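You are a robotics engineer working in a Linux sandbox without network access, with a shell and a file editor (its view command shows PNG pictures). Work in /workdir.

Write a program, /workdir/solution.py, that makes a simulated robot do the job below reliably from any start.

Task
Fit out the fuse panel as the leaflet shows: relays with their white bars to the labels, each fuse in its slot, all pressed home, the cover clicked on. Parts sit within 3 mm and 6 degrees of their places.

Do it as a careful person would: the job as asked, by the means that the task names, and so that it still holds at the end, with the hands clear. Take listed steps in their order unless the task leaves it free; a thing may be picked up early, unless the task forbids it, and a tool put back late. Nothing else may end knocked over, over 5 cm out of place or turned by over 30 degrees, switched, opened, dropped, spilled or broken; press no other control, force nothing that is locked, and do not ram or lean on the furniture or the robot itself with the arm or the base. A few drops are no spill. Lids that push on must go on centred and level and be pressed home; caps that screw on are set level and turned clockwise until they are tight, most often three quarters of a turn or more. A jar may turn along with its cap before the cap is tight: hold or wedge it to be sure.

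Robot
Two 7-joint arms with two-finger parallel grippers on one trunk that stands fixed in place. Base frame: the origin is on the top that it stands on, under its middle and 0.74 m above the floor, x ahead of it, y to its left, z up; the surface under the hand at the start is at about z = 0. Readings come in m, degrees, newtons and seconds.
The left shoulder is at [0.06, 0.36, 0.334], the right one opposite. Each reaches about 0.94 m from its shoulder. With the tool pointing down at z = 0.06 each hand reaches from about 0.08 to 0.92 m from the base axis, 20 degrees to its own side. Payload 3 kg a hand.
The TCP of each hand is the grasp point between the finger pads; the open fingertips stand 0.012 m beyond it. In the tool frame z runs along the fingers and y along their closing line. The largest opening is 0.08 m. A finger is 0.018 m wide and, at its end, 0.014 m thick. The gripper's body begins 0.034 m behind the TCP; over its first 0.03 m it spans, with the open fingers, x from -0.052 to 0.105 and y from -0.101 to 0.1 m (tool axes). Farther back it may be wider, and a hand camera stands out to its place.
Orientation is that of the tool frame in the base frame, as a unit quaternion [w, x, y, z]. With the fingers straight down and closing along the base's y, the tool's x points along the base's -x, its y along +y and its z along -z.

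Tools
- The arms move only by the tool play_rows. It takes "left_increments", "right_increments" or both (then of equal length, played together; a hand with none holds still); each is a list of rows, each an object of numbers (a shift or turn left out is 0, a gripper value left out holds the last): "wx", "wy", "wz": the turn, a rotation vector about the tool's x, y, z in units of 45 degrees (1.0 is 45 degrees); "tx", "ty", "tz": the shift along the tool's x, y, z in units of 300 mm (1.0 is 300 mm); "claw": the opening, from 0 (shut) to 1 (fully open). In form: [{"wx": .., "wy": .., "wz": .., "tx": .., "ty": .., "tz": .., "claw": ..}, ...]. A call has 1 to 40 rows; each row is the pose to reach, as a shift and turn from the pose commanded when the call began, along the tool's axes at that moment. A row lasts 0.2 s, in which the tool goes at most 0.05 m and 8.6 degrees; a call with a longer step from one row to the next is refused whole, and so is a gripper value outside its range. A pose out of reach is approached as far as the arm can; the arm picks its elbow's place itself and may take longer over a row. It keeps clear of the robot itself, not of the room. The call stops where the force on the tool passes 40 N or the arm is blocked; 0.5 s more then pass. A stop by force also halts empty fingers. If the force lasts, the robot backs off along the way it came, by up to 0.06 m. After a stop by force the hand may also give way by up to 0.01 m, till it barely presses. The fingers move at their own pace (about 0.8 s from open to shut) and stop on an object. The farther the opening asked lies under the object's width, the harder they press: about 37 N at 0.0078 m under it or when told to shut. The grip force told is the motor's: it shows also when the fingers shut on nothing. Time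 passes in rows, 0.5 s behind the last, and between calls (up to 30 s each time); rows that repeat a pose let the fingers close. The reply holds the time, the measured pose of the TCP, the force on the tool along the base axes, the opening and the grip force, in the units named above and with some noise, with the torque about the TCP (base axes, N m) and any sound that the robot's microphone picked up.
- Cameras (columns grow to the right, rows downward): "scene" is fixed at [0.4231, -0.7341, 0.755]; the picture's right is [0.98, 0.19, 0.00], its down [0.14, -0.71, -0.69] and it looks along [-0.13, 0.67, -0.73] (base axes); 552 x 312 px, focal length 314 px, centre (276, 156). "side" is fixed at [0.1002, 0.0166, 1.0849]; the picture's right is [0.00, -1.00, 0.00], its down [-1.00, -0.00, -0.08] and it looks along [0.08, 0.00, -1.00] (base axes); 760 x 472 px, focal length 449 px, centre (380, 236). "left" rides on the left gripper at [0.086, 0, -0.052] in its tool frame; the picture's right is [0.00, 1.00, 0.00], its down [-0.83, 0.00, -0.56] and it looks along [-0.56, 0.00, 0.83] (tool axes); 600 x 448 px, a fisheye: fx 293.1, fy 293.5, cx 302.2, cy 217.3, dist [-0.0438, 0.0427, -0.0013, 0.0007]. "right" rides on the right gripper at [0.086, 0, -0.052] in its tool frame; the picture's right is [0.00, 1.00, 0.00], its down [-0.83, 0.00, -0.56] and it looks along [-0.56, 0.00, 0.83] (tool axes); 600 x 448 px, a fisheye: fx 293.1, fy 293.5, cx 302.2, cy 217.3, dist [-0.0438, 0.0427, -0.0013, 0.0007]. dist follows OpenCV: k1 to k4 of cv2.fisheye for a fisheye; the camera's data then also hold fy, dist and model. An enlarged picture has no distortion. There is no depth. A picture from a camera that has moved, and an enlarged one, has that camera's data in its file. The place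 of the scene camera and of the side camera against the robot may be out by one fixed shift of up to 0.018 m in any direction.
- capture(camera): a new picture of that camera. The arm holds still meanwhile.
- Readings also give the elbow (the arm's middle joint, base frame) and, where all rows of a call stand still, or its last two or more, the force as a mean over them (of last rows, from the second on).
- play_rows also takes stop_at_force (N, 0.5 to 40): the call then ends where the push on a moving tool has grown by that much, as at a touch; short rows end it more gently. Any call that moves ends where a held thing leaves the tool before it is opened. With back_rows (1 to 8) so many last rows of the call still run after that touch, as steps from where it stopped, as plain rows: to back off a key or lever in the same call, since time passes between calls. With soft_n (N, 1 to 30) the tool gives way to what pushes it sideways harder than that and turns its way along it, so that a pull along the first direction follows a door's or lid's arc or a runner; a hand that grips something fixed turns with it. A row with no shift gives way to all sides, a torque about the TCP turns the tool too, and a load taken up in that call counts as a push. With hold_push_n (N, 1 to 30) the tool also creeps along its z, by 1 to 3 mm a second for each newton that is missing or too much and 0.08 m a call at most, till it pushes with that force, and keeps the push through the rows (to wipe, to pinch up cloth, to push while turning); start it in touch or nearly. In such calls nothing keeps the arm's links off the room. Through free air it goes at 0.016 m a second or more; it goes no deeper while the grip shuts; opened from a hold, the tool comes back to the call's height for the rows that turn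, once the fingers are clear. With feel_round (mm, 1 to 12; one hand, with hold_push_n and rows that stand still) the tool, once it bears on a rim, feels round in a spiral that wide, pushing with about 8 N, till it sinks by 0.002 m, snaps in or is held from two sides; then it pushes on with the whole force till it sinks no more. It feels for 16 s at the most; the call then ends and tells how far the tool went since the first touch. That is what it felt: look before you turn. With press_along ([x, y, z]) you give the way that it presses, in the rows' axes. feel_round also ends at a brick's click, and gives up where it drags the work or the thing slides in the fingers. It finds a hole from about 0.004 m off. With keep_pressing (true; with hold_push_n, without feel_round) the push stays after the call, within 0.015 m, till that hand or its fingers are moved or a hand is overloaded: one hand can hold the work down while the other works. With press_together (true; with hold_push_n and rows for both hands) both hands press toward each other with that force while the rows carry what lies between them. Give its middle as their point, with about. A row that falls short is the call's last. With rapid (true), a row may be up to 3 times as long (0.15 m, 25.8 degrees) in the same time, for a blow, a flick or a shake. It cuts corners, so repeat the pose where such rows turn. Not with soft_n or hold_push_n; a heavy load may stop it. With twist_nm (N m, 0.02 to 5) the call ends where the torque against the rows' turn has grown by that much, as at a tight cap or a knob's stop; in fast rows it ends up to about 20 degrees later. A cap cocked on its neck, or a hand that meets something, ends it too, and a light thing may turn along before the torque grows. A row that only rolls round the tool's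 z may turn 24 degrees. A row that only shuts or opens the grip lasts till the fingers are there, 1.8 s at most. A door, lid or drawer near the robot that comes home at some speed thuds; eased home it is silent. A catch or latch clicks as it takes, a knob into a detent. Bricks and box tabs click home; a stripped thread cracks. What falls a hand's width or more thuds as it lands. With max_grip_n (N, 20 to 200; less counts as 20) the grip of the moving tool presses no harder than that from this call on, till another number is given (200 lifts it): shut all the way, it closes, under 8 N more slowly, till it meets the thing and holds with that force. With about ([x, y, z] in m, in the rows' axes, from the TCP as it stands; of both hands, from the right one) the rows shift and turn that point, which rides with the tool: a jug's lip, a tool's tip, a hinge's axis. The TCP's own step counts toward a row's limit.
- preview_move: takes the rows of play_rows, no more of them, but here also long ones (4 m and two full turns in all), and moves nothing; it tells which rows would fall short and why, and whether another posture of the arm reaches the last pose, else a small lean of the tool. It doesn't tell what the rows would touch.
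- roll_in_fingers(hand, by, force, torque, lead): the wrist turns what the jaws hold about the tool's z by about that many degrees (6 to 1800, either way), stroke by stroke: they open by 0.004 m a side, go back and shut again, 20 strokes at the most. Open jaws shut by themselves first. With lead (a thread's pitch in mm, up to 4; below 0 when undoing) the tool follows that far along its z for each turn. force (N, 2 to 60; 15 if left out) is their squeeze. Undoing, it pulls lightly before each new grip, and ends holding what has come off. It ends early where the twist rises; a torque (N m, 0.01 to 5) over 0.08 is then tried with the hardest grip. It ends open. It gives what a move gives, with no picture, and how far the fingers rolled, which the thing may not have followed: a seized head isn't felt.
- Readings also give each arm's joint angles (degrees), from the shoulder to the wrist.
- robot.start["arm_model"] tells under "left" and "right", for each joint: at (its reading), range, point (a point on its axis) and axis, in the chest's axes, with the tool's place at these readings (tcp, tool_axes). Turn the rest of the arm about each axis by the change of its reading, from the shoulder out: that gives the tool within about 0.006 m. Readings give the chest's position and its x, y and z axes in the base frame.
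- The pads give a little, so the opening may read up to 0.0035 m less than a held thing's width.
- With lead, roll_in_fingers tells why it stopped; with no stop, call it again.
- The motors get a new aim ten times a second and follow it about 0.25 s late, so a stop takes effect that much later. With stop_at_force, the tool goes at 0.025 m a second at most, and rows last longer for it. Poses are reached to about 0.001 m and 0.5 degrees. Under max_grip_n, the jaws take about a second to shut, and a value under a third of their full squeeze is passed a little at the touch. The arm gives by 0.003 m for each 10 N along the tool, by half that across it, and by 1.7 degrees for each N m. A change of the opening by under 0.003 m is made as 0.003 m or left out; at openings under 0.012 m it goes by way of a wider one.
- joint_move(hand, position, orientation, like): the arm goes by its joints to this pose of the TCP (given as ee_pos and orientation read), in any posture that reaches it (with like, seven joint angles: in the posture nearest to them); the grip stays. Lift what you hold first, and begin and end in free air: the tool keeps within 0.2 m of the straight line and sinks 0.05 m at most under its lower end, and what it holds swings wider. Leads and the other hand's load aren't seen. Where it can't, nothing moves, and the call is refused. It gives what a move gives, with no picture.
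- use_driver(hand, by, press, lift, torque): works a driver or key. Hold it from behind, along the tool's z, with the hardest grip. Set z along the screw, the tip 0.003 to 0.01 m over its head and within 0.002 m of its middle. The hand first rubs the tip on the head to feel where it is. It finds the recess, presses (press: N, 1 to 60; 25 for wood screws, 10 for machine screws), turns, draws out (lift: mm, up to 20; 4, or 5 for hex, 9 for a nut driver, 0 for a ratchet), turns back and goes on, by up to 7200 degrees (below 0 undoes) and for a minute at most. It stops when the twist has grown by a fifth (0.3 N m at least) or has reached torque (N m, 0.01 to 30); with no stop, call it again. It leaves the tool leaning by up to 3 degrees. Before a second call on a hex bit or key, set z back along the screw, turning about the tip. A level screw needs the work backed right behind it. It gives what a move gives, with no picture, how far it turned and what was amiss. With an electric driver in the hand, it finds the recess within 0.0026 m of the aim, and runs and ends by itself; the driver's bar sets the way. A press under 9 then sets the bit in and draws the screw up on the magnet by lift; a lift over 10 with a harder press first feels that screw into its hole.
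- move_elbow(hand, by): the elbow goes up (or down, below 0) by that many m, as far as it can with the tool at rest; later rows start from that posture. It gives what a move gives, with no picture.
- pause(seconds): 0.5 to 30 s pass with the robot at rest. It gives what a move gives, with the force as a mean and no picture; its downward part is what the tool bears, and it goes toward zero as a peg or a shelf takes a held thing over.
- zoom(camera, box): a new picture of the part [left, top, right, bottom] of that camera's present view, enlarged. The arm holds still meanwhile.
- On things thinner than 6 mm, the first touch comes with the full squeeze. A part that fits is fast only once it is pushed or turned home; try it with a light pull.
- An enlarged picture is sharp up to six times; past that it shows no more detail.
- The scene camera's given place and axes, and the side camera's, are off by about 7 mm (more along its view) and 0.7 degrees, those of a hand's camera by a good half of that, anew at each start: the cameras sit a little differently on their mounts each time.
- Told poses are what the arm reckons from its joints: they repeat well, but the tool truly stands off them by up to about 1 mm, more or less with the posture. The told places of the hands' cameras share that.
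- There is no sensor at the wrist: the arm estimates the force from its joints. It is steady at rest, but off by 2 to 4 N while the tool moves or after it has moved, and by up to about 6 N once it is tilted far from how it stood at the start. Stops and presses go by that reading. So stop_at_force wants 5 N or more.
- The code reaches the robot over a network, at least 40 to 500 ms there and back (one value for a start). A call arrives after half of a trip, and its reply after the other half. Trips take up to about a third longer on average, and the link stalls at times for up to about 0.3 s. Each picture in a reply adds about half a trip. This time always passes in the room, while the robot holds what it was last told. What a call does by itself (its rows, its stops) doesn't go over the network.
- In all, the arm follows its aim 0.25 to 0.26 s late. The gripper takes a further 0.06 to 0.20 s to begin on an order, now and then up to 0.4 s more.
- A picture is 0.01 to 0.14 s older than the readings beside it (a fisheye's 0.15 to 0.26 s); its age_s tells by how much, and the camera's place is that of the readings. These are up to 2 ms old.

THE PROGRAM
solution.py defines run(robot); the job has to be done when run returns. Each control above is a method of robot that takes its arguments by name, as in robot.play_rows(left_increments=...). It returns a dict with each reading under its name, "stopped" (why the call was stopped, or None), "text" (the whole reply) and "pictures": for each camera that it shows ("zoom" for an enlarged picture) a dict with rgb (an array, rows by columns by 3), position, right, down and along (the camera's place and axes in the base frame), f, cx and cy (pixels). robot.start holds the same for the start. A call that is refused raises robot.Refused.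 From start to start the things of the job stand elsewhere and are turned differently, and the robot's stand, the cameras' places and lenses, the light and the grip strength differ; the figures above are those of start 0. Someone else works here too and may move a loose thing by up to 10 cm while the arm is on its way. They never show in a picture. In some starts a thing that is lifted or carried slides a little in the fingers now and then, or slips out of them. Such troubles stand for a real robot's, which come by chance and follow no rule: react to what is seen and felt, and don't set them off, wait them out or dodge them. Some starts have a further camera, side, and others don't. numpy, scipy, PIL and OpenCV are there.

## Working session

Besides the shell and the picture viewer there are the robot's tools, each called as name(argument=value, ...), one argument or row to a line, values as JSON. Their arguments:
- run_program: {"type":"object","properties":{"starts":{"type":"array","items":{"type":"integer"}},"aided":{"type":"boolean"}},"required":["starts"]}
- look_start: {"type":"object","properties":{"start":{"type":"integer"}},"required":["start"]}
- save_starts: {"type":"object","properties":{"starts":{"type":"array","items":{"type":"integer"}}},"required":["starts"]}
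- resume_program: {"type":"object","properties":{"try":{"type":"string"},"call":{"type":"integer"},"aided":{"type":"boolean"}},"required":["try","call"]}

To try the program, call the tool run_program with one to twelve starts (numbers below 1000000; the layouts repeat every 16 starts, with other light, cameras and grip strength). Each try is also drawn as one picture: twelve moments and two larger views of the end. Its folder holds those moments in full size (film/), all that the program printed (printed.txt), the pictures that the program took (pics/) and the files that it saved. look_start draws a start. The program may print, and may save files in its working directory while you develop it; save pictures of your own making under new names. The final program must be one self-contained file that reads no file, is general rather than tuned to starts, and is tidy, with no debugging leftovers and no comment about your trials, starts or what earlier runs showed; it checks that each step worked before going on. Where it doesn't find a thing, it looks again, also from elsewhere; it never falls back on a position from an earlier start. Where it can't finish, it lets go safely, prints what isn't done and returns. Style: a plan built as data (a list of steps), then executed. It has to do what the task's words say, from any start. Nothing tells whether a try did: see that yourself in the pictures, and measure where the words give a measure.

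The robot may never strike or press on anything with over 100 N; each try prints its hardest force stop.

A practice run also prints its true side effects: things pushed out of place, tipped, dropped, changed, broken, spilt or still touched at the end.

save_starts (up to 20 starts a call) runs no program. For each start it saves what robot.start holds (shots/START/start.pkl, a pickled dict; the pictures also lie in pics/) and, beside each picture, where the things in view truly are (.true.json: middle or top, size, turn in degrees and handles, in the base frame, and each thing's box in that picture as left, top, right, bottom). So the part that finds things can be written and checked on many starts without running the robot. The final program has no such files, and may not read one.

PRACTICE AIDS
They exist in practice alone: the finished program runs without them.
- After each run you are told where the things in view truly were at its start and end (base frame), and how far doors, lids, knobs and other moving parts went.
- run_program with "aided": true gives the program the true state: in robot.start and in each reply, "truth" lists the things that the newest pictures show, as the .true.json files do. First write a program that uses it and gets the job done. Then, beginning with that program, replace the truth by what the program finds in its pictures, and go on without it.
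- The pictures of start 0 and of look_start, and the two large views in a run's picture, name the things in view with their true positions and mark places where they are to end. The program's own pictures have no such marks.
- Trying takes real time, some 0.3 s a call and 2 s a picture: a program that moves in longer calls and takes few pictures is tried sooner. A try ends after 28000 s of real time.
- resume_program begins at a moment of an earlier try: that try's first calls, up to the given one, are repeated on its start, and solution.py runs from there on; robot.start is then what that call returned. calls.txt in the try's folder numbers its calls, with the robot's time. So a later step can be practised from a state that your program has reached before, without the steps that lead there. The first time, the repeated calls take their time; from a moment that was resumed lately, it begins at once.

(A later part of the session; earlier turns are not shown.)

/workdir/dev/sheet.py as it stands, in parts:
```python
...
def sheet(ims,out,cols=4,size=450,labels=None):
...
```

```bash
cd /workdir && ls -la . src dev runs && cat src/00_head.py src/10_geom.py src/20_robot.py
```

```text
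.:
total 60
drwxr-xr-x  9 agent agent  4096 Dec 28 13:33 .
drwxr-xr-x 22 root  root   4096 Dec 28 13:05 ..
drwxr-xr-x  3 agent agent  4096 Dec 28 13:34 dev
drwxr-xr-x  2 agent agent  4096 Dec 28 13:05 pics
drwxr-xr-x 11 agent agent  4096 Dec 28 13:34 runs
drwxr-xr-x 18 agent agent  4096 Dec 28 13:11 shots
-rw-r--r--  1 agent agent 22750 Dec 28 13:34 solution.py
drwxr-xr-x  2 agent agent  4096 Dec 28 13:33 src
drwxr-xr-x  3 agent agent  4096 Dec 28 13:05 start0
drwxr-xr-x  2 agent agent  4096 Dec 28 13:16 v

dev:
total 64
drwxr-xr-x 3 agent agent  4096 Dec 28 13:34 .
drwxr-xr-x 9 agent agent  4096 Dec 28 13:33 ..
drwxr-xr-x 2 agent agent  4096 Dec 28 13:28 __pycache__
-rw-r--r-- 1 agent agent  2290 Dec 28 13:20 ba0.py
-rw-r--r-- 1 agent agent   362 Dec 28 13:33 build.py
-rw-r--r-- 1 agent agent  2327 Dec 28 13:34 collect.py
-rw-r--r-- 1 agent agent   220 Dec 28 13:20 he0.pkl
-rw-r--r-- 1 agent agent  2707 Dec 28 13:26 layouts.py
-rw-r--r-- 1 agent agent  5339 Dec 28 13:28 lib.py
-rw-r--r-- 1 agent agent   932 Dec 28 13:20 sheet.py
-rw-r--r-- 1 agent agent 20422 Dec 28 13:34 sol.py

runs:
total 44
drwxr-xr-x 11 agent agent 4096 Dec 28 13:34 .
drwxr-xr-x  9 agent agent 4096 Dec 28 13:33 ..
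drwxr-xr-x  4 agent agent 4096 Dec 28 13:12 002_start0
drwxr-xr-x  4 agent agent 4096 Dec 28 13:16 003_start0
drwxr-xr-x  4 agent agent 4096 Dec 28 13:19 004_start0
drwxr-xr-x  4 agent agent 4096 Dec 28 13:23 005_start0
drwxr-xr-x  3 agent agent 4096 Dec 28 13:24 006_start0
drwxr-xr-x  4 agent agent 4096 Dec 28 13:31 007_start0
drwxr-xr-x  4 agent agent 4096 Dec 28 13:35 008_start1
drwxr-xr-x  4 agent agent 4096 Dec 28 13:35 008_start12
drwxr-xr-x  4 agent agent 4096 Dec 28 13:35 008_start2

src:
total 36
drwxr-xr-x 2 agent agent  4096 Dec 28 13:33 .
drwxr-xr-x 9 agent agent  4096 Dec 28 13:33 ..
-rw-r--r-- 1 agent agent   715 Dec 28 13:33 00_head.py
-rw-r--r-- 1 agent agent  2393 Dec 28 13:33 10_geom.py
-rw-r--r-- 1 agent agent  5451 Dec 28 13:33 20_robot.py
-rw-r--r-- 1 agent agent 11863 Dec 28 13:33 30_rig.py
"""Fit out the fuse panel: three relays, eight fuses, then the cover.

The parts lie on their sides. One hand picks a part up across its width and
passes it to the other, which takes it by the head and presses it home. A part
that lies badly for this is first laid on the wooden holder. Everything is found
with the hand cameras, which are calibrated on the panel's slots.
"""
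import itertools

import cv2
import numpy as np
from scipy import ndimage
from scipy.optimize import least_squares
from scipy.spatial.transform import Rotation

MM = 0.001
HANDS = ("left", "right")
OTHER = {"left": "right", "right": "left"}
SIDE = {"left": 1, "right": -1}


class Trouble(Exception):
    """A step did not work out."""


# ---------------------------------------------------------------- poses and boxes

def shift(x=0.0, y=0.0, z=0.0):
    T = np.eye(4)
    T[:3, 3] = x, y, z
    return T


def turn(axis, degrees):
    T = np.eye(4)
    T[:3, :3] = Rotation.from_euler(axis, degrees, degrees=True).as_matrix()
    return T


def twist(v):
    """The pose for a shift v[:3] (m) and a rotation vector v[3:] (rad)."""
    T = shift(*v[:3])
    T[:3, :3] = Rotation.from_rotvec(v[3:]).as_matrix()
    return T


def untwist(T):
    return np.r_[T[:3, 3], Rotation.from_matrix(T[:3, :3]).as_rotvec()]


def inv(T):
    return np.linalg.inv(T)


def apply(T, points):
    return np.asarray(points, float) @ np.swapaxes(T[..., :3, :3], -1, -2) + (
        T[:3, 3] if T.ndim == 2 else T[..., None, :3, 3])


def norm(v):
    return np.linalg.norm(v, axis=-1)


def heading(v):
    return np.degrees(np.arctan2(v[1], v[0]))


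def tool_down(place, yaw, tilt=0.0):
    """Fingers down, the camera's side (tool x) toward yaw; a positive tilt raises the camera."""
    return shift(*place) @ turn("z", yaw) @ turn("x", 180) @ turn("y", tilt)


def box(x, y, z, T=np.eye(4)):
    """A box from its three ranges (mm) in frame T, as (pose of its middle, half sizes)."""
    ends = np.array([x, y, z], float) * MM
    return T @ shift(*ends.mean(1)), (ends[:, 1] - ends[:, 0]) / 2


def placed(T, boxes):
    return [(T @ middle, half) for middle, half in boxes]


def corners(one_box):
    middle, half = one_box
    return apply(middle, np.array(list(itertools.product((-1, 1), repeat=3))) * half)


def distance_to(boxes, points):
    """Signed distance of each point to the nearest box."""
    best = np.full(points.shape[:-1], np.inf)
    for middle, half in boxes:
        over = np.abs((points - middle[:3, 3]) @ middle[:3, :3]) - half
        best = np.minimum(best, norm(np.maximum(over, 0)) + np.minimum(over.max(-1), 0))
    return best


def hidden(boxes, eye, points):
    """Which points have a box between them and the eye."""
    out = np.zeros(len(points), bool)
    for middle, half in boxes:
        start = (eye - middle[:3, 3]) @ middle[:3, :3]
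        way = (points - eye) @ middle[:3, :3] + 1e-12
        a, b = (-half - start) / way, (half - start) / way
        enter, leave = np.minimum(a, b).max(1), np.maximum(a, b).min(1)
        out |= (enter < leave) & (leave > 0) & (enter < 1)
    return out


# ---------------------------------------------------------------- the robot's shape

FINGERTIP = 12 * MM
PAD_HALF = 8.75 * MM
FULL_OPENING = 80 * MM
CAMERA_MOUNT = shift(0.086, 0, -0.052) @ turn("y", -34.2) @ turn("z", 90)
ROBOT_POST = [box((-52, 52), (-52, 52), (0, 48)), box((-130, 72), (-30, 30), (40, 106)),
              box((-25, 25), (-25, 25), (0, 900), shift(z=0.1) @ turn("y", -12))]


def hand_boxes(opening):
    """The fingers and the palm in the tool frame."""
    boxes = [box((-21, 21), (-101, 101), (-100, -34))]
    for side in (0, 180):
        finger = turn("z", side) @ shift(y=opening / 2)
        boxes += [box((-9, 9), (0, 14.5), (-5.5, 12), finger), box((-10, 10), (9, 21), (-15, -5), finger),
                  box((-11, 11), (11, 26), (-34, -15), finger)]
    return boxes


def finger_points(opening):
    """Points on the skin of both fingers in the tool frame."""
    rings = [(12, 0, 14.5), (4, 0, 14.5), (-5, 0, 15), (-14, 12, 21), (-23, 11, 26), (-33, 11, 26)]
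    points = np.array([(x, y + opening / 2 / MM, z) for z, inner, outer in rings
                       for x in np.linspace(-8.75, 8.75, 5) for y in np.linspace(inner, outer, 4)
                       if abs(x) == 8.75 or y in (inner, outer)]) * MM
    return np.vstack([points, points * [1, -1, 1]])


PALM_BALLS = np.array(
    [(x, y, -46, 14) for x in (-9, 9) for y in np.linspace(-89, 89, 13)]
    + [(0, y, z, 26) for z in (-66, -86) for y in np.linspace(-78, 78, 7)]
    + [(-43, y, z, 14) for y in (-8, 8) for z in (-53, -73)]
    + [(93, 0, -63, 21), (70, 0, -75, 12), (50, 0, -83, 12), (0, 0, -130, 50), (0, 0, -165, 55)]) * MM


class Arm:
    """Kinematics of one arm; joint angles are in radians, one posture a row."""

    def __init__(self, model, chest):
        self.at = np.radians(model["at"])
        self.low, self.high = np.radians(model["range"]).T
        self.points = np.array(model["point"]) + chest
        self.axes = np.array(model["axis"]) / norm(np.array(model["axis"]))[:, None]
        self.tool = shift(*(np.array(model["tcp"]) + chest))
        self.tool[:3, :3] = Rotation.from_matrix(np.array(model["tool_axes"]).T).as_matrix()
        likely = np.radians([(-70, 80), (-70, 50), (-70, 90), (80, 165), (-90, 90), (10, 100), (-200, 110)])
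        cramped = np.radians([(-80, 80), (-20, 30), (-90, 90), (150, 170), (-150, 150), (-25, 20), (-200, 110)])
        self.seeds = np.vstack([np.random.default_rng(0).uniform(*r.T, (48, 7)) for r in (likely, cramped)])

    def chain(self, q):
        """Points and axes of the joints, and the tool's pose."""
        T = np.tile(np.eye(4), (len(q), 1, 1))
        points, axes = [], []
        for k in range(7):
            points.append(T[:, :3, :3] @ self.points[k] + T[:, :3, 3])
            axes.append(T[:, :3, :3] @ self.axes[k])
            step = np.tile(np.eye(4), (len(q), 1, 1))
            step[:, :3, :3] = Rotation.from_rotvec(np.outer(q[:, k] - self.at[k], self.axes[k])).as_matrix()
            step[:, :3, 3] = self.points[k] - step[:, :3, :3] @ self.points[k]
            T = T @ step
        return np.stack(points, 1), np.stack(axes, 1), T @ self.tool

    def solve(self, goal, q, rounds=40):
        """Postures near q that put the tool at goal, and which of them do."""
        spare = np.radians(4)
        for _ in range(rounds):
            points, axes, T = self.chain(q)
            wrong = Rotation.from_matrix(goal[:3, :3] @ np.swapaxes(T[:, :3, :3], 1, 2)).as_rotvec()
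            error = np.c_[goal[:3, 3] - T[:, :3, 3], 0.3 * wrong]
            if norm(error).max() < 0.2 * MM:
                break
            J = np.concatenate([np.cross(axes, T[:, None, :3, 3] - points), 0.3 * axes], 2)
            ease = np.clip(np.minimum(q - self.low, self.high - q) / 0.5, 0.05, 1)[:, :, None]
            damped = np.swapaxes(J, 1, 2) @ (ease * J) + 2e-4 * np.eye(6)
            step = (ease * J @ np.linalg.solve(damped, error[:, :, None]))[:, :, 0]
            step /= np.maximum(1, np.abs(step).max(1, keepdims=True) / 0.5)
            q = np.clip(q + step, self.low + spare, self.high - spare)
        return q, norm(error) < 1 * MM

    def strain(self, q):
        """A cost that grows near the ends of the joints' ranges."""
        room = np.degrees(np.minimum(q - self.low, self.high - q))
        return (np.maximum(0, 1 - room / [25, 25, 25, 14, 25, 25, 30]) ** 2).sum(-1)

    def balls(self, q):
        """Balls (x, y, z, radius) round the links, from the foot to the wrist, and the tool's pose."""
        points, axes, T = self.chain(q)
        shoulder, upper, elbow, wrist = points[:, 1], points[:, 2], points[:, 3], points[:, 4]
        fore = wrist + axes[:, 4] * ((elbow - wrist) * axes[:, 4]).sum(1, keepdims=True)
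        head = apply(T, [(0, 0, -0.207), (0, 0, -0.25)])
        chain = [(shoulder * [1, 1, h], r) for h, r in ((0.1, 0.08), (0.35, 0.07), (0.65, 0.075), (1, 0.1))]
        chain += [(shoulder + (upper - shoulder) * a, 0.07) for a in (0.35, 0.7)] + [(elbow, 0.1)]
        chain += [(fore + (wrist - fore) * a, 0.07) for a in (0.15, 0.45, 0.72)]
        chain += [(wrist, 0.085), (head[:, 0], 0.055), (head[:, 1], 0.05)]
        return np.stack([np.c_[middle, np.full(len(q), r)] for middle, r in chain], 1), T


def ball_gap(a, b):
    """The least gap between two sets of balls, for each posture."""
    return (norm(a[:, :, None, :3] - b[:, None, :, :3]) - a[:, :, None, 3] - b[:, None, :, 3]).min((1, 2))
```

```bash
cd /workdir && cat src/30_rig.py dev/collect.py dev/build.py dev/sheet.py dev/layouts.py; nproc; free -g
```

```text
# ---------------------------------------------------------------- moving and looking

class View:
    """A picture with its camera's data; `camera` is the camera's pose in the base frame."""

    def __init__(self, data, camera):
        self.data, self.camera = data, camera
        self.rgb = data["rgb"]
        self.eye = camera[:3, 3]

    def pixels(self, points):
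        c, d = (np.asarray(points) - self.eye) @ self.camera[:3, :3], self.data
        if "dist" in d:
            off = np.hypot(c[..., 0], c[..., 1]) + 1e-12
            angle = np.arctan2(off, c[..., 2])
            scale = angle * np.polyval([*d["dist"][::-1], 1], angle ** 2) / off
        else:
            scale = 1 / np.maximum(c[..., 2], 1e-3)
        return c[..., :2] * scale[..., None] * [d["f"], d.get("fy", d["f"])] + [d["cx"] - 0.5, d["cy"] - 0.5]

    def rays(self, pixels):
        d = self.data
        flat = (np.asarray(pixels, float) - [d["cx"] - 0.5, d["cy"] - 0.5]) / [d["f"], d.get("fy", d["f"])]
        off = norm(flat) + 1e-12
        if "dist" in d:
            angles = np.linspace(0, 1.6, 400)
            angle = np.interp(off, angles * np.polyval([*d["dist"][::-1], 1], angles ** 2), angles)
        else:
            angle = np.arctan(off)
        c = np.concatenate([flat * (np.sin(angle) / off)[..., None], np.cos(angle)[..., None]], -1)
        return c @ self.camera[:3, :3].T

    def on_level(self, pixels, z):
        way = self.rays(pixels)
        return self.eye + way * (z - self.eye[2]) / np.minimum(way[..., 2:], -1e-3)

    def shows(self, pixels, border=2):
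        return ((pixels >= border) & (pixels < np.array(self.rgb.shape[1::-1]) - 1 - border)).all(-1)


class Rig:
    """The robot with what it was last told and read, and ways for its arms round the obstacles."""

    def __init__(self, robot, obstacles):
        self.robot, self.obstacles = robot, obstacles
        self.read = dict(robot.start)
        chest = np.array(self.read["chest position"])
        self.arm = {h: Arm(robot.start["arm_model"][h], chest) for h in HANDS}
        self.lens = {h: robot.start["pictures"][h] for h in HANDS}
        self.aim = {h: self.pose(h) for h in HANDS}
        self.camera_fix = {h: np.eye(4) for h in HANDS}
        self.load = {h: np.zeros((0, 4)) for h in HANDS}
        self.random = np.random.default_rng(1)

    def call(self, name, **arguments):
        try:
            reply = getattr(self.robot, name)(**arguments)
        except self.robot.Refused as refusal:
            raise Trouble(f"{name} was refused: {refusal}") from None
        self.read.update(reply)
        return reply

    def pose(self, hand):
        T = shift(*self.read[hand + "_ee_pos"])
        T[:3, :3] = Rotation.from_quat(np.roll(self.read[hand + "_orientation"], -1)).as_matrix()
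        return T

    def joints(self, hand):
        return np.radians(self.read[hand + "_joint angles"])

    def opening(self, hand):
        return self.read[hand + "_opening"]

    def force(self, hand):
        return np.array(self.read[hand + "_ft_force"])

    def rows(self, hand, goal, step, opening=None, hold=0):
        way = untwist(inv(self.aim[hand]) @ goal)
        count = int(max(1, np.ceil(norm(way[:3]) / step), np.ceil(np.degrees(norm(way[3:])) / 7)))
        count = min(count, 40 - hold)
        units = way / ([0.3] * 3 + [np.pi / 4] * 3)
        claw = {} if opening is None else {"claw": float(opening / FULL_OPENING)}
        return [{**dict(zip(("tx", "ty", "tz", "wx", "wy", "wz"), (units * min(1, k / count)).tolist())), **claw}
                for k in range(1, count + hold + 1)]

    def can_slide(self, hand, goal):
        reply = self.call("preview_move", **{hand + "_increments": self.rows(hand, goal, 0.02)})
        return "every row is in reach" in reply["text"]

    def slide(self, hand, goal, step=0.03, opening=None, hold=0, **options):
        """Move the tool along a straight line."""
        start = self.aim[hand]
        reply = self.call("play_rows", **{hand + "_increments": self.rows(hand, goal, step, opening, hold)},
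                          **options)
        self.aim[hand] = goal.copy()
        if reply["stopped"] and "on the row's line" in reply["text"]:
            way = untwist(inv(start) @ goal)
            done = untwist(inv(start) @ self.pose(hand))[:3] @ way[:3] / max(way[:3] @ way[:3], 1e-12)
            self.aim[hand] = start @ twist(way * np.clip(done, 0, 1))
        elif reply["stopped"] or "short" in reply["text"]:
            self.aim[hand] = self.pose(hand)
        return reply

    def grip(self, hand, opening):
        self.slide(hand, self.aim[hand], opening=opening)
        return self.opening(hand)

    def balls(self, hand, q):
        """Balls round the arm, the hand and its load."""
        links, T = self.arm[hand].balls(q)
        reach = self.opening(hand) / 2 + 0.012
        tips = [(0, side * reach, z, 0.017) for side in (-1, 1) for z in (0.002, -0.022)]
        own = np.vstack([PALM_BALLS, tips, self.load[hand]])
        radii = np.broadcast_to(own[:, 3:], (len(q), len(own), 1))
        return np.concatenate([links, np.concatenate([apply(T, own[:, :3]), radii], 2)], 1), T

    def room(self, hand, q, with_other=True):
        """How far the arm keeps from the table, the things, itself and the other arm."""
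        balls, _ = self.balls(hand, q)
        moving = balls[:, 6:]
        things = np.minimum(distance_to(self.obstacles(), moving[..., :3]), moving[..., 2]) - moving[..., 3]
        room = np.minimum(things.min(1), ball_gap(balls[:, :5], balls[:, 10:]))
        other, _ = self.balls(OTHER[hand], self.joints(OTHER[hand])[None])
        return np.minimum(room, ball_gap(moving, other if with_other else other[:, :4]) - 0.01)

    def postures(self, hand, poses):
        """Postures for the first pose from which the tool can go on through the others.

        Gives (cost, postures along the poses), the cheapest first.
        """
        arm, now = self.arm[hand], self.joints(hand)
        q, good = arm.solve(poses[-1], np.vstack([now, arm.seeds]))
        path = [q[good]]
        for pose in poses[-2::-1]:
            if not len(path[0]):
                return []
            q, good = arm.solve(pose, path[0], 25)
            good &= np.abs(q - path[0]).max(1) < 1.2
            path = [p[good] for p in [q] + path]
        if not len(path[0]):
            return []
        cost, good = 0.15 * np.abs(path[0] - now).max(1), True
        for q in path:
            balls, _ = self.balls(hand, q)
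            links = balls[:, 6:13]
            room = np.minimum((distance_to(self.obstacles(), links[..., :3]) - links[..., 3]).min(1),
                              ball_gap(balls[:, :5], balls[:, 10:]))
            low = np.maximum(0, 0.5 - balls[:, 6, 2]) * 4 + np.maximum(0, 0.2 - balls[:, 10, 2]) * 10
            cost = cost + (arm.strain(q) + low + np.maximum(0, 1 - room / 0.04) ** 2) / len(path)
            good = good & (room > 0.003)
        return [(cost[k], np.array([q[k] for q in path])) for k in np.argsort(cost) if good[k]]

    def way_is_free(self, hand, a, b, ends):
        """Whether the straight way from posture a to b is clear; `ends` are the rooms at a and at b."""
        share = np.linspace(0, 1, int(np.abs(b - a).max() / 0.07) + 5)
        q = a + np.outer(share, b - a)
        tcp = self.arm[hand].chain(q)[2][:, :3, 3]
        if (norm(tcp - tcp[0] - np.outer(share, tcp[-1] - tcp[0])).max() > 0.15
                or tcp[:, 2].min() < min(tcp[0, 2], tcp[-1, 2]) - 0.035):
            return False
        needed = np.minimum(0.025, np.minimum(ends[0] + 0.1 * norm(tcp - tcp[0]),
                                              ends[1] + 0.1 * norm(tcp - tcp[-1])) - 0.003)
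        return bool((self.room(hand, q) >= needed).all())

    def route(self, hand, goal):
        """Postures that lead to the goal posture, by way of up to two others."""
        start = self.joints(hand)
        arm = self.arm[hand]
        rooms = self.room(hand, np.array([start, goal]))
        if self.way_is_free(hand, start, goal, rooms):
            return [goal]
        vias = start + self.random.uniform(0, 1, (400, 1)) * (goal - start)
        vias = vias + self.random.normal(size=(400, 7)) * self.random.uniform(0.05, 0.45, (400, 1))
        vias = np.clip(vias, arm.low + 0.15, arm.high - 0.15)
        vias = vias[self.room(hand, vias) > 0.04]
        vias = vias[np.argsort(norm(vias - start) + norm(vias - goal))][:80]
        out, home = [], []
        for via in vias:
            out += [via] if self.way_is_free(hand, start, via, (rooms[0], 1)) else []
            home += [via] if self.way_is_free(hand, via, goal, (1, rooms[1])) else []
            if out and home and out[-1] is home[-1]:
                return [via, goal]
        for a, b in sorted(itertools.product(out, home), key=lambda pair: norm(pair[0] - pair[1]))[:60]:
            if self.way_is_free(hand, a, b, (1, 1)):
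                return [a, b, goal]
        return None

    def joint_move(self, hand, T, q):
        quaternion = np.roll(Rotation.from_matrix(T[:3, :3]).as_quat(), 1)
        reply = self.call("joint_move", hand=hand, position=T[:3, 3].tolist(), orientation=quaternion.tolist(),
                          like=np.degrees(q).tolist())
        self.aim[hand] = self.pose(hand) if reply["stopped"] else T.copy()
        return reply

    def travel(self, hand, poses, make_room=True):
        """Go to the first of the poses, in a posture that also suits the others."""
        options = self.postures(hand, poses)
        for attempt, (_, path) in enumerate(options[:12:2]):
            crowded = (self.room(hand, path) < np.minimum(0.03, self.room(hand, path, False))).any()
            if make_room and (crowded or attempt):
                self.park(OTHER[hand])
            way = self.route(hand, path[0])
            if way is None:
                continue
            stops = list(self.arm[hand].chain(np.array(way))[2][:-1]) + [poses[0]]
            try:
                if not any(self.joint_move(hand, T, q)["stopped"] for T, q in zip(stops, way)):
                    return
            except Trouble:
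                continue
            raise Trouble(f"the {hand} arm was stopped on its way")
        raise Trouble(f"no way for the {hand} arm")

    def park(self, hand):
        home = tool_down((0.33, 0.56 * SIDE[hand], 0.36), 135 * SIDE[hand])
        if norm(self.aim[hand][:3, 3] - home[:3, 3]) > 0.02:
            self.travel(hand, [home], make_room=False)

    def look(self, hand, target=None, radius=None):
        """A picture from the hand's camera: all of it, or enlarged round a ball."""
        if target is None:
            data = self.call("capture", camera=hand)["pictures"][hand]
        else:
            whole = View(self.lens[hand], self.pose(hand) @ CAMERA_MOUNT @ self.camera_fix[hand])
            reach = whole.data["f"] * radius / norm(target - whole.eye)
            size = np.array(whole.rgb.shape[1::-1])
            middle = np.clip(whole.pixels(target), 10, size - 10)
            edges = np.r_[np.maximum(middle - reach, 0), np.minimum(middle + reach, size)]
            data = self.call("zoom", camera=hand, box=np.round(edges).astype(int).tolist())["pictures"]["zoom"]
        told = shift(*data["position"])
        told[:3, :3] = Rotation.from_matrix(np.array([data["right"], data["down"], data["along"]]).T).as_matrix()
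        view = View(data, told @ self.camera_fix[hand])
        view.hand, view.told, view.tool, view.opening = hand, told, self.pose(hand), self.opening(hand)
        return view


def looking_at(target, yaw, tilt, distance):
    """The tool's pose that has the target in the middle of the picture."""
    camera = tool_down((0, 0, 0), yaw, tilt) @ CAMERA_MOUNT
    return tool_down(target - camera[:3, 2] * distance - camera[:3, 3], yaw, tilt)


def run(robot):
    import pickle, time
    t0=time.time()
    truth={}
    def note(r):
        for t in r.get('truth',[]): truth[(t['name'],tuple(t['centre']))]=t
    note(robot.start)
    get=lambda n:[t for (k,c),t in truth.items() if n in k]
    leaf=get('fuse panel leaflet')[0]
    obst=ROBOT_POST+[box((0,100),(-220,220),(-20,305),shift(*leaf['centre'][:2])@turn('z',leaf['yaw']+90)@shift(x=-0.1)@turn('y',27)),box((520,800),(200,900),(0,280)),box((150,500),(400,900),(0,160)),box((0,600),(-800,800),(0,40))]
    rig=Rig(robot,lambda:obst); log=[]
    def look(h,tag,*a,**k):
        v=rig.look(h,*a); note(rig.read); log.append(dict(data=v.data,rgb=v.rgb,told=v.told,tool=v.tool,hand=h,tag=tag,opening=v.opening,q=rig.joints(h),**k)); return v
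    try:
        for h in HANDS:
            T=rig.aim[h].copy(); T[0,3]=min(T[0,3],0.42); T[2,3]=max(T[2,3],0.36); rig.slide(h,T,step=0.045)
        seen=set()
        for h in HANDS:
            rig.park(OTHER[h])
            for y in (0.40,0.13):
                y*=SIDE[h]
                rig.travel(h,[looking_at(np.array([0.34,y,0]),180,34.2,0.42)]); look(h,'over')
                for t in get('fuse')+get('relay'):
                    if t['size'][0]<0.05 and abs(t['centre'][1]-y)<0.14 and tuple(t['centre']) not in seen:
                        seen.add(tuple(t['centre'])); look(h,'part',np.array(t['centre']),0.04,truth=t)
                c=get('cover')[0] if 0 else get('clear fuse')[0]
                if h=='right' and y<-0.2: look(h,'cover',np.array(c['centre']),0.14,truth=c)
            H=get('holder')
            P=np.array(H[0]['centre'] if H else [0.335,0.08,0])+[-0.025,-0.249,0]; P[2]=0.033
            n=0
            for yaw in np.array([180,135,90,45,0,-90])*SIDE[h]:
                for tilt in ((0,15,-15,30) if yaw%90==0 else (30,15)):
                    T=looking_at(P,yaw,tilt,0.24); o=rig.postures(h,[T])
                    if o and o[0][0]<1.3:
                        try: rig.travel(h,[T]); look(h,'panel',P,0.105); break
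                        except Trouble as e: print(h,yaw,tilt,e)
            rig.grip(h,0.03); look(h,'fingers',apply(rig.pose(h),[0,0,0]),0.035); rig.grip(h,0.08)
    finally:
        pickle.dump(dict(log=log,truth=list(truth.values())),open('log.pkl','wb')); print('real',round(time.time()-t0),'views',len(log))
import glob,sys
def source(upto='99'): return ''.join(open(f).read() for f in sorted(glob.glob('/workdir/src/*.py')) if f.split('/')[-1][:2]<=upto)
if __name__=='__main__':
    open('/workdir/dev/sol.py','w').write(source())
    if len(sys.argv)>1: open('/workdir/solution.py','w').write(source()+('' if sys.argv[1]=='final' else '\n'+open(sys.argv[1]).read()))
import sys,pickle,cv2,numpy as np
def sheet(ims,out,cols=4,size=450,labels=None):
    t=[]
    for k,i in enumerate(ims):
        s=size/max(i.shape[:2]); i=cv2.resize(i,None,fx=s,fy=s,interpolation=cv2.INTER_AREA if s<1 else cv2.INTER_CUBIC)
        if i.ndim==2: i=np.dstack([i]*3)
        c=np.zeros((size,size,3),np.uint8); c[:i.shape[0],:i.shape[1]]=i[:size,:size]
        if labels: cv2.putText(c,str(labels[k]),(3,14),0,0.5,(255,255,0),1)
        t.append(c)
    while len(t)%cols: t.append(np.zeros_like(t[0]))
    cv2.imwrite(out,np.vstack([np.hstack(t[i:i+cols]) for i in range(0,len(t),cols)])[...,::-1])
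if __name__=='__main__':
    L=pickle.load(open(sys.argv[1],'rb')); idx=eval(sys.argv[2]) if len(sys.argv)>2 else range(len(L))
    sheet([L[i]['rgb'] for i in idx],'/workdir/v/a.png',int(sys.argv[3]) if len(sys.argv)>3 else 4,int(sys.argv[4]) if len(sys.argv)>4 else 450,[f"{i} {L[i].get('tag','')}" for i in idx])
import json,glob,numpy as np
def layout(i):
    T={}
    for f in sorted(glob.glob(f'/workdir/shots/{i}/pics/*.true.json')):
        for t in json.load(open(f))['things']:
            T.setdefault(t['name'],{})[tuple(t['centre'])]=t
    parts=[t for n,d in T.items() if n.endswith(('fuse','relay')) for t in d.values()]
    one=lambda n:list(T[n].values())[0] if n in T else None
    H=one('wooden fuse holder'); H=np.array(H['centre'][:2]) if H else np.array({2:[0.335,0.08],7:[0.335,0.08]}[i%16])
    return dict(parts=parts,holder=H,panel=H+[-0.025,-0.249],cover=one('clear fuse panel cover'),leaf=one('fuse panel leaflet'))
def rect(c,yaw,a,b,n=12):
    u=np.array([np.cos(np.radians(yaw)),np.sin(np.radians(yaw))]); v=np.array([-u[1],u[0]]); t=np.linspace(-1,1,n)[:,None]
    return np.array(c[:2])+np.vstack([s*a/2*u+t*b/2*v for s in(-1,1)]+[s*b/2*v+t*a/2*u for s in(-1,1)])
def sd(P,c,yaw,a,b):
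    u=np.array([np.cos(np.radians(yaw)),np.sin(np.radians(yaw))]); v=np.array([-u[1],u[0]]); D=P-np.array(c[:2])
    q=np.abs(np.c_[D@u,D@v])-[a/2,b/2]; return (np.linalg.norm(np.maximum(q,0),axis=1)+np.minimum(q.max(1),0)).min()
if __name__=='__main__':
    import cv2
    im=np.full((1000,1100,3),255,np.uint8); px=lambda P:(np.c_[550-P[:,1]*1200,500-P[:,0]*1200]).astype(np.int32)
    for i in range(16):
        L=layout(i); out=[]
        for t in L['parts']:
            P=rect(t['centre'],t['yaw'],t['size'][2],t['size'][1])
            d={'panel':sd(P,L['panel'],0,0.12,0.204),'tab':sd(P,L['panel'],0,0.024,0.25),'holder':sd(P,L['holder'],0,0.186,0.176),'cable':min(sd(P,L['panel']+[0.09,-0.055],0,0.07,0.02),sd(P,L['panel']+[0.135,-0.11],0,0.035,0.13)),
               'leaf':sd(P,L['leaf']['centre'],L['leaf']['yaw'],0.42,0.193),'cover':sd(P,L['cover']['centre'],L['cover']['yaw'],0.204,0.12),'post':np.linalg.norm(P,axis=1).min()-0.05,
               'part':min(sd(P,o['centre'],o['yaw'],o['size'][2],o['size'][1]) for o in L['parts'] if o is not t)}
            s=' '.join(f'{k}{v*1000:.0f}' for k,v in d.items() if v<(0.05 if k in('leaf','post') else 0.018))
            if s: out.append(f"{t['name']}@{t['yaw']:.0f}:{s}")
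            cv2.polylines(im,[px(cv2.convexHull((P-L['holder']).astype(np.float32))[:,0])],True,(0,0,255) if 'fuse' in t['name'] else (255,0,0))
        cv2.polylines(im,[px(cv2.convexHull((rect(L['cover']['centre'],L['cover']['yaw'],0.204,0.12)-L['holder']).astype(np.float32))[:,0]+[0,0.2])],True,(200,200,200))
        print(i,len(L['parts']),'; '.join(out))
    for c,a,b in(([0,0],0.186,0.176),([-0.025,-0.249],0.12,0.204)): cv2.polylines(im,[px(cv2.convexHull(rect(c,0,a,b).astype(np.float32))[:,0])],True,(0,0,0))
    cv2.imwrite('/workdir/v/a.png',im[130:930])
2
               total        used        free      shared  buff/cache   available
Mem:               3           0           3           0           0           3
Swap:              0           0           0
```

```bash
cd /workdir && python3 - <<'E'
import pickle,sys
sys.path.insert(0,'dev')
from sheet import sheet
for s in (1,2,12):
    D=pickle.load(open(f'runs/008_start{s}/log.pkl','rb')); L=D['log']
    print(s,[(i,l['hand'][0],l['tag']) for i,l in enumerate(L)])
    if s==1:
        sheet([l['rgb'] for l in L if l['tag']=='over'],'v/a.png',2,600)
        sheet([l['rgb'] for l in L if l['tag'] in('part','cover')],'v/b.png',4,330)
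        print(D['truth'][:3])
E
```

```text
1 [(0, 'l', 'over'), (1, 'l', 'part'), (2, 'l', 'part'), (3, 'l', 'part'), (4, 'l', 'over'), (5, 'l', 'part'), (6, 'l', 'part'), (7, 'l', 'part'), (8, 'l', 'part'), (9, 'l', 'part'), (10, 'l', 'part'), (11, 'l', 'panel'), (12, 'l', 'panel'), (13, 'l', 'panel'), (14, 'l', 'panel'), (15, 'l', 'panel'), (16, 'l', 'panel'), (17, 'l', 'fingers'), (18, 'r', 'over'), (19, 'r', 'cover'), (20, 'r', 'over'), (21, 'r', 'part'), (22, 'r', 'part'), (23, 'r', 'panel'), (24, 'r', 'panel'), (25, 'r', 'panel'), (26, 'r', 'panel'), (27, 'r', 'panel'), (28, 'r', 'panel'), (29, 'r', 'fingers')]
[{'name': 'blue fuse', 'centre': [0.479, 0.039, 0.004], 'size': [0.009, 0.029, 0.034], 'yaw': -153.0, 'tilt': 90, 'foot_top_z': [0.0, 0.009]}, {'name': 'green fuse', 'centre': [0.301, 0.327, 0.004], 'size': [0.009, 0.029, 0.034], 'yaw': 46.0, 'tilt': 90, 'foot_top_z': [0.0, 0.009]}, {'name': 'yellow fuse', 'centre': [0.385, 0.071, 0.004], 'size': [0.009, 0.029, 0.034], 'yaw': -151.0, 'tilt': 90, 'foot_top_z': [0.0, 0.009]}]
2 [(0, 'l', 'over'), (1, 'l', 'over'), (2, 'l', 'part'), (3, 'l', 'part'), (4, 'l', 'part'), (5, 'l', 'part'), (6, 'l', 'panel'), (7, 'l', 'panel'), (8, 'l', 'panel'), (9, 'l', 'panel'), (10, 'l', 'panel'), (11, 'l', 'panel'), (12, 'l', 'fingers'), (13, 'r', 'over'), (14, 'r', 'part'), (15, 'r', 'cover'), (16, 'r', 'over'), (17, 'r', 'part'), (18, 'r', 'part'), (19, 'r', 'part'), (20, 'r', 'part'), (21, 'r', 'part'), (22, 'r', 'part'), (23, 'r', 'panel'), (24, 'r', 'panel'), (25, 'r', 'panel'), (26, 'r', 'panel'), (27, 'r', 'panel'), (28, 'r', 'panel'), (29, 'r', 'fingers')]
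12 [(0, 'l', 'over'), (1, 'l', 'over'), (2, 'l', 'part'), (3, 'l', 'part'), (4, 'l', 'part'), (5, 'l', 'panel'), (6, 'l', 'panel'), (7, 'l', 'panel'), (8, 'l', 'panel'), (9, 'l', 'panel'), (10, 'l', 'fingers'), (11, 'r', 'over'), (12, 'r', 'part'), (13, 'r', 'part'), (14, 'r', 'part'), (15, 'r', 'part'), (16, 'r', 'cover'), (17, 'r', 'over'), (18, 'r', 'part'), (19, 'r', 'part'), (20, 'r', 'part'), (21, 'r', 'panel'), (22, 'r', 'panel'), (23, 'r', 'panel'), (24, 'r', 'panel'), (25, 'r', 'panel'), (26, 'r', 'fingers')]
```

View /workdir/v/a.png

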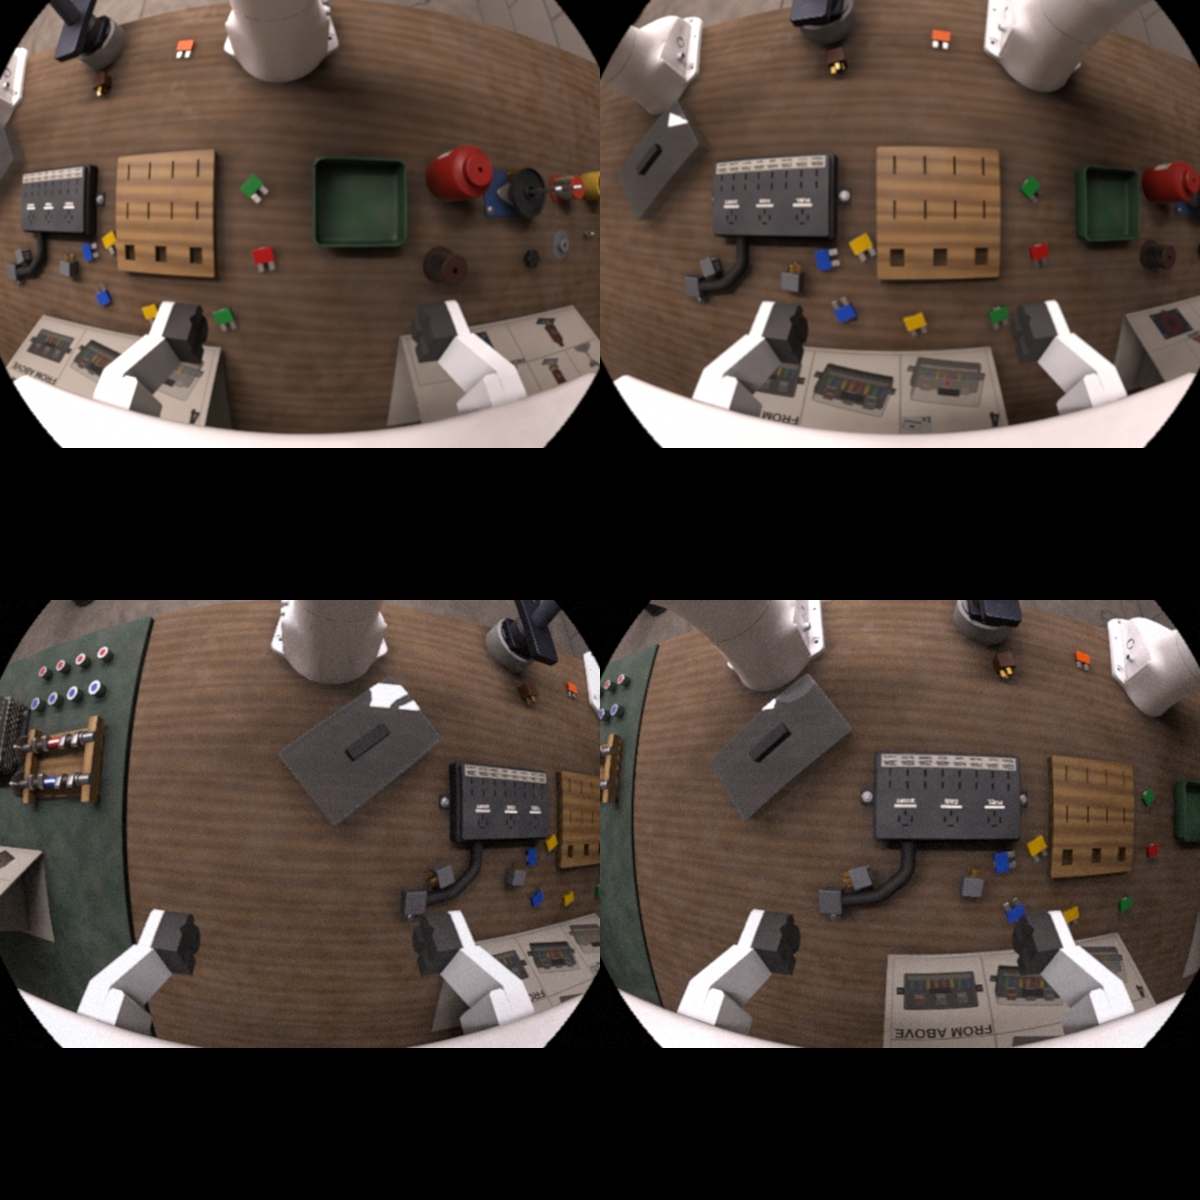

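View /workdir/v/b.png

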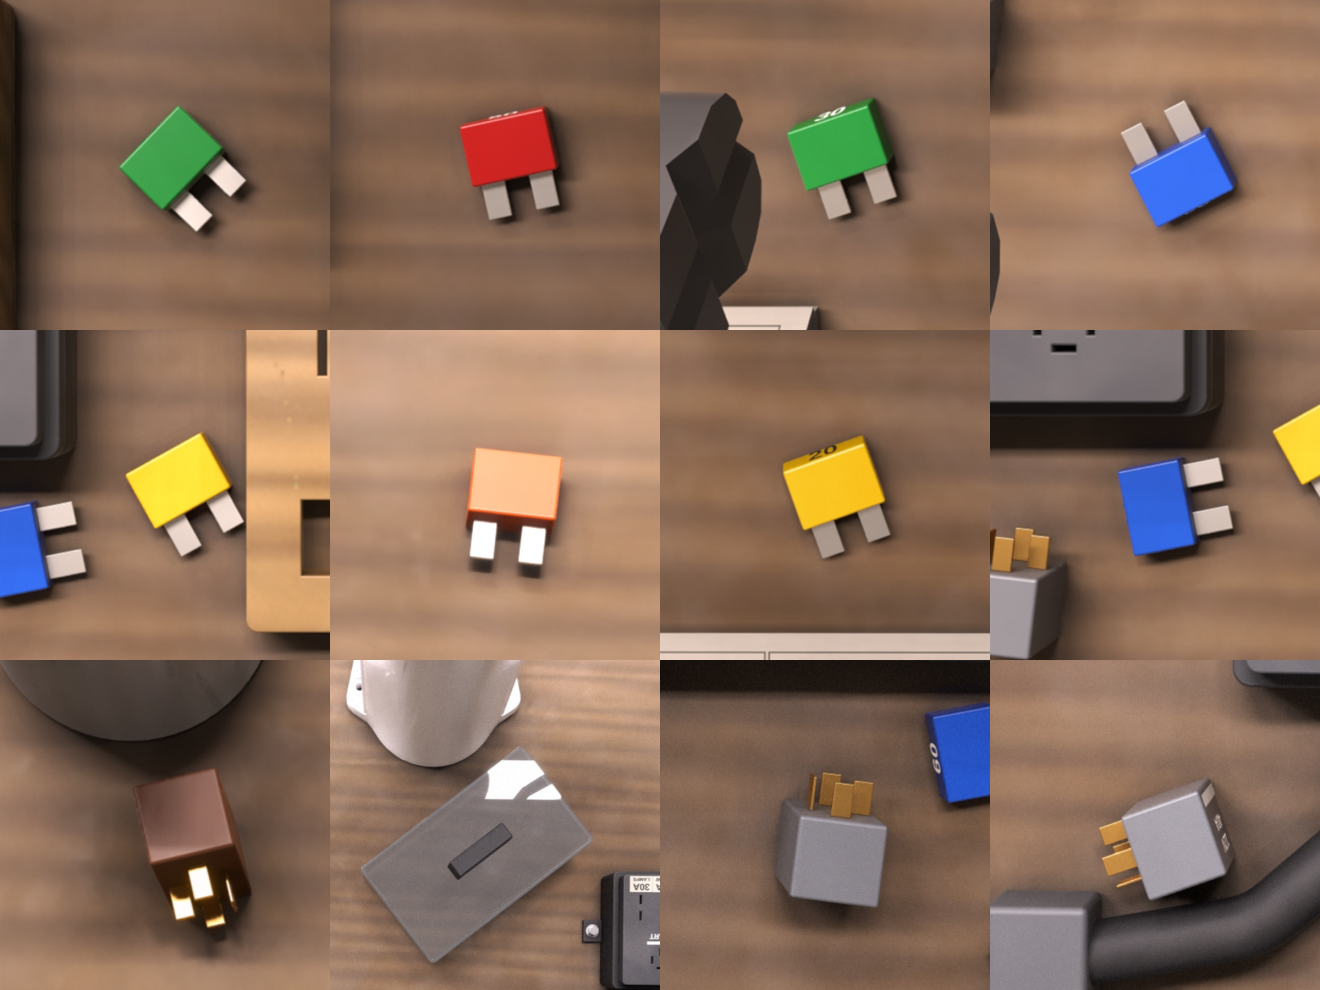

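```bash
cd /workdir && python3 - <<'E'
import pickle,sys
sys.path.insert(0,'dev')
from sheet import sheet
O=[];P=[]
for s in (2,12):
    D=pickle.load(open(f'runs/008_start{s}/log.pkl','rb')); L=D['log']
    O+=[l['rgb'] for l in L if l['tag']=='over']
    P+=[l['rgb'] for l in L if l['tag'] in('part','cover')]
sheet(O,'v/a.png',4,450); sheet(P,'v/b.png',6,240)
E
```

```text
(no output)
```

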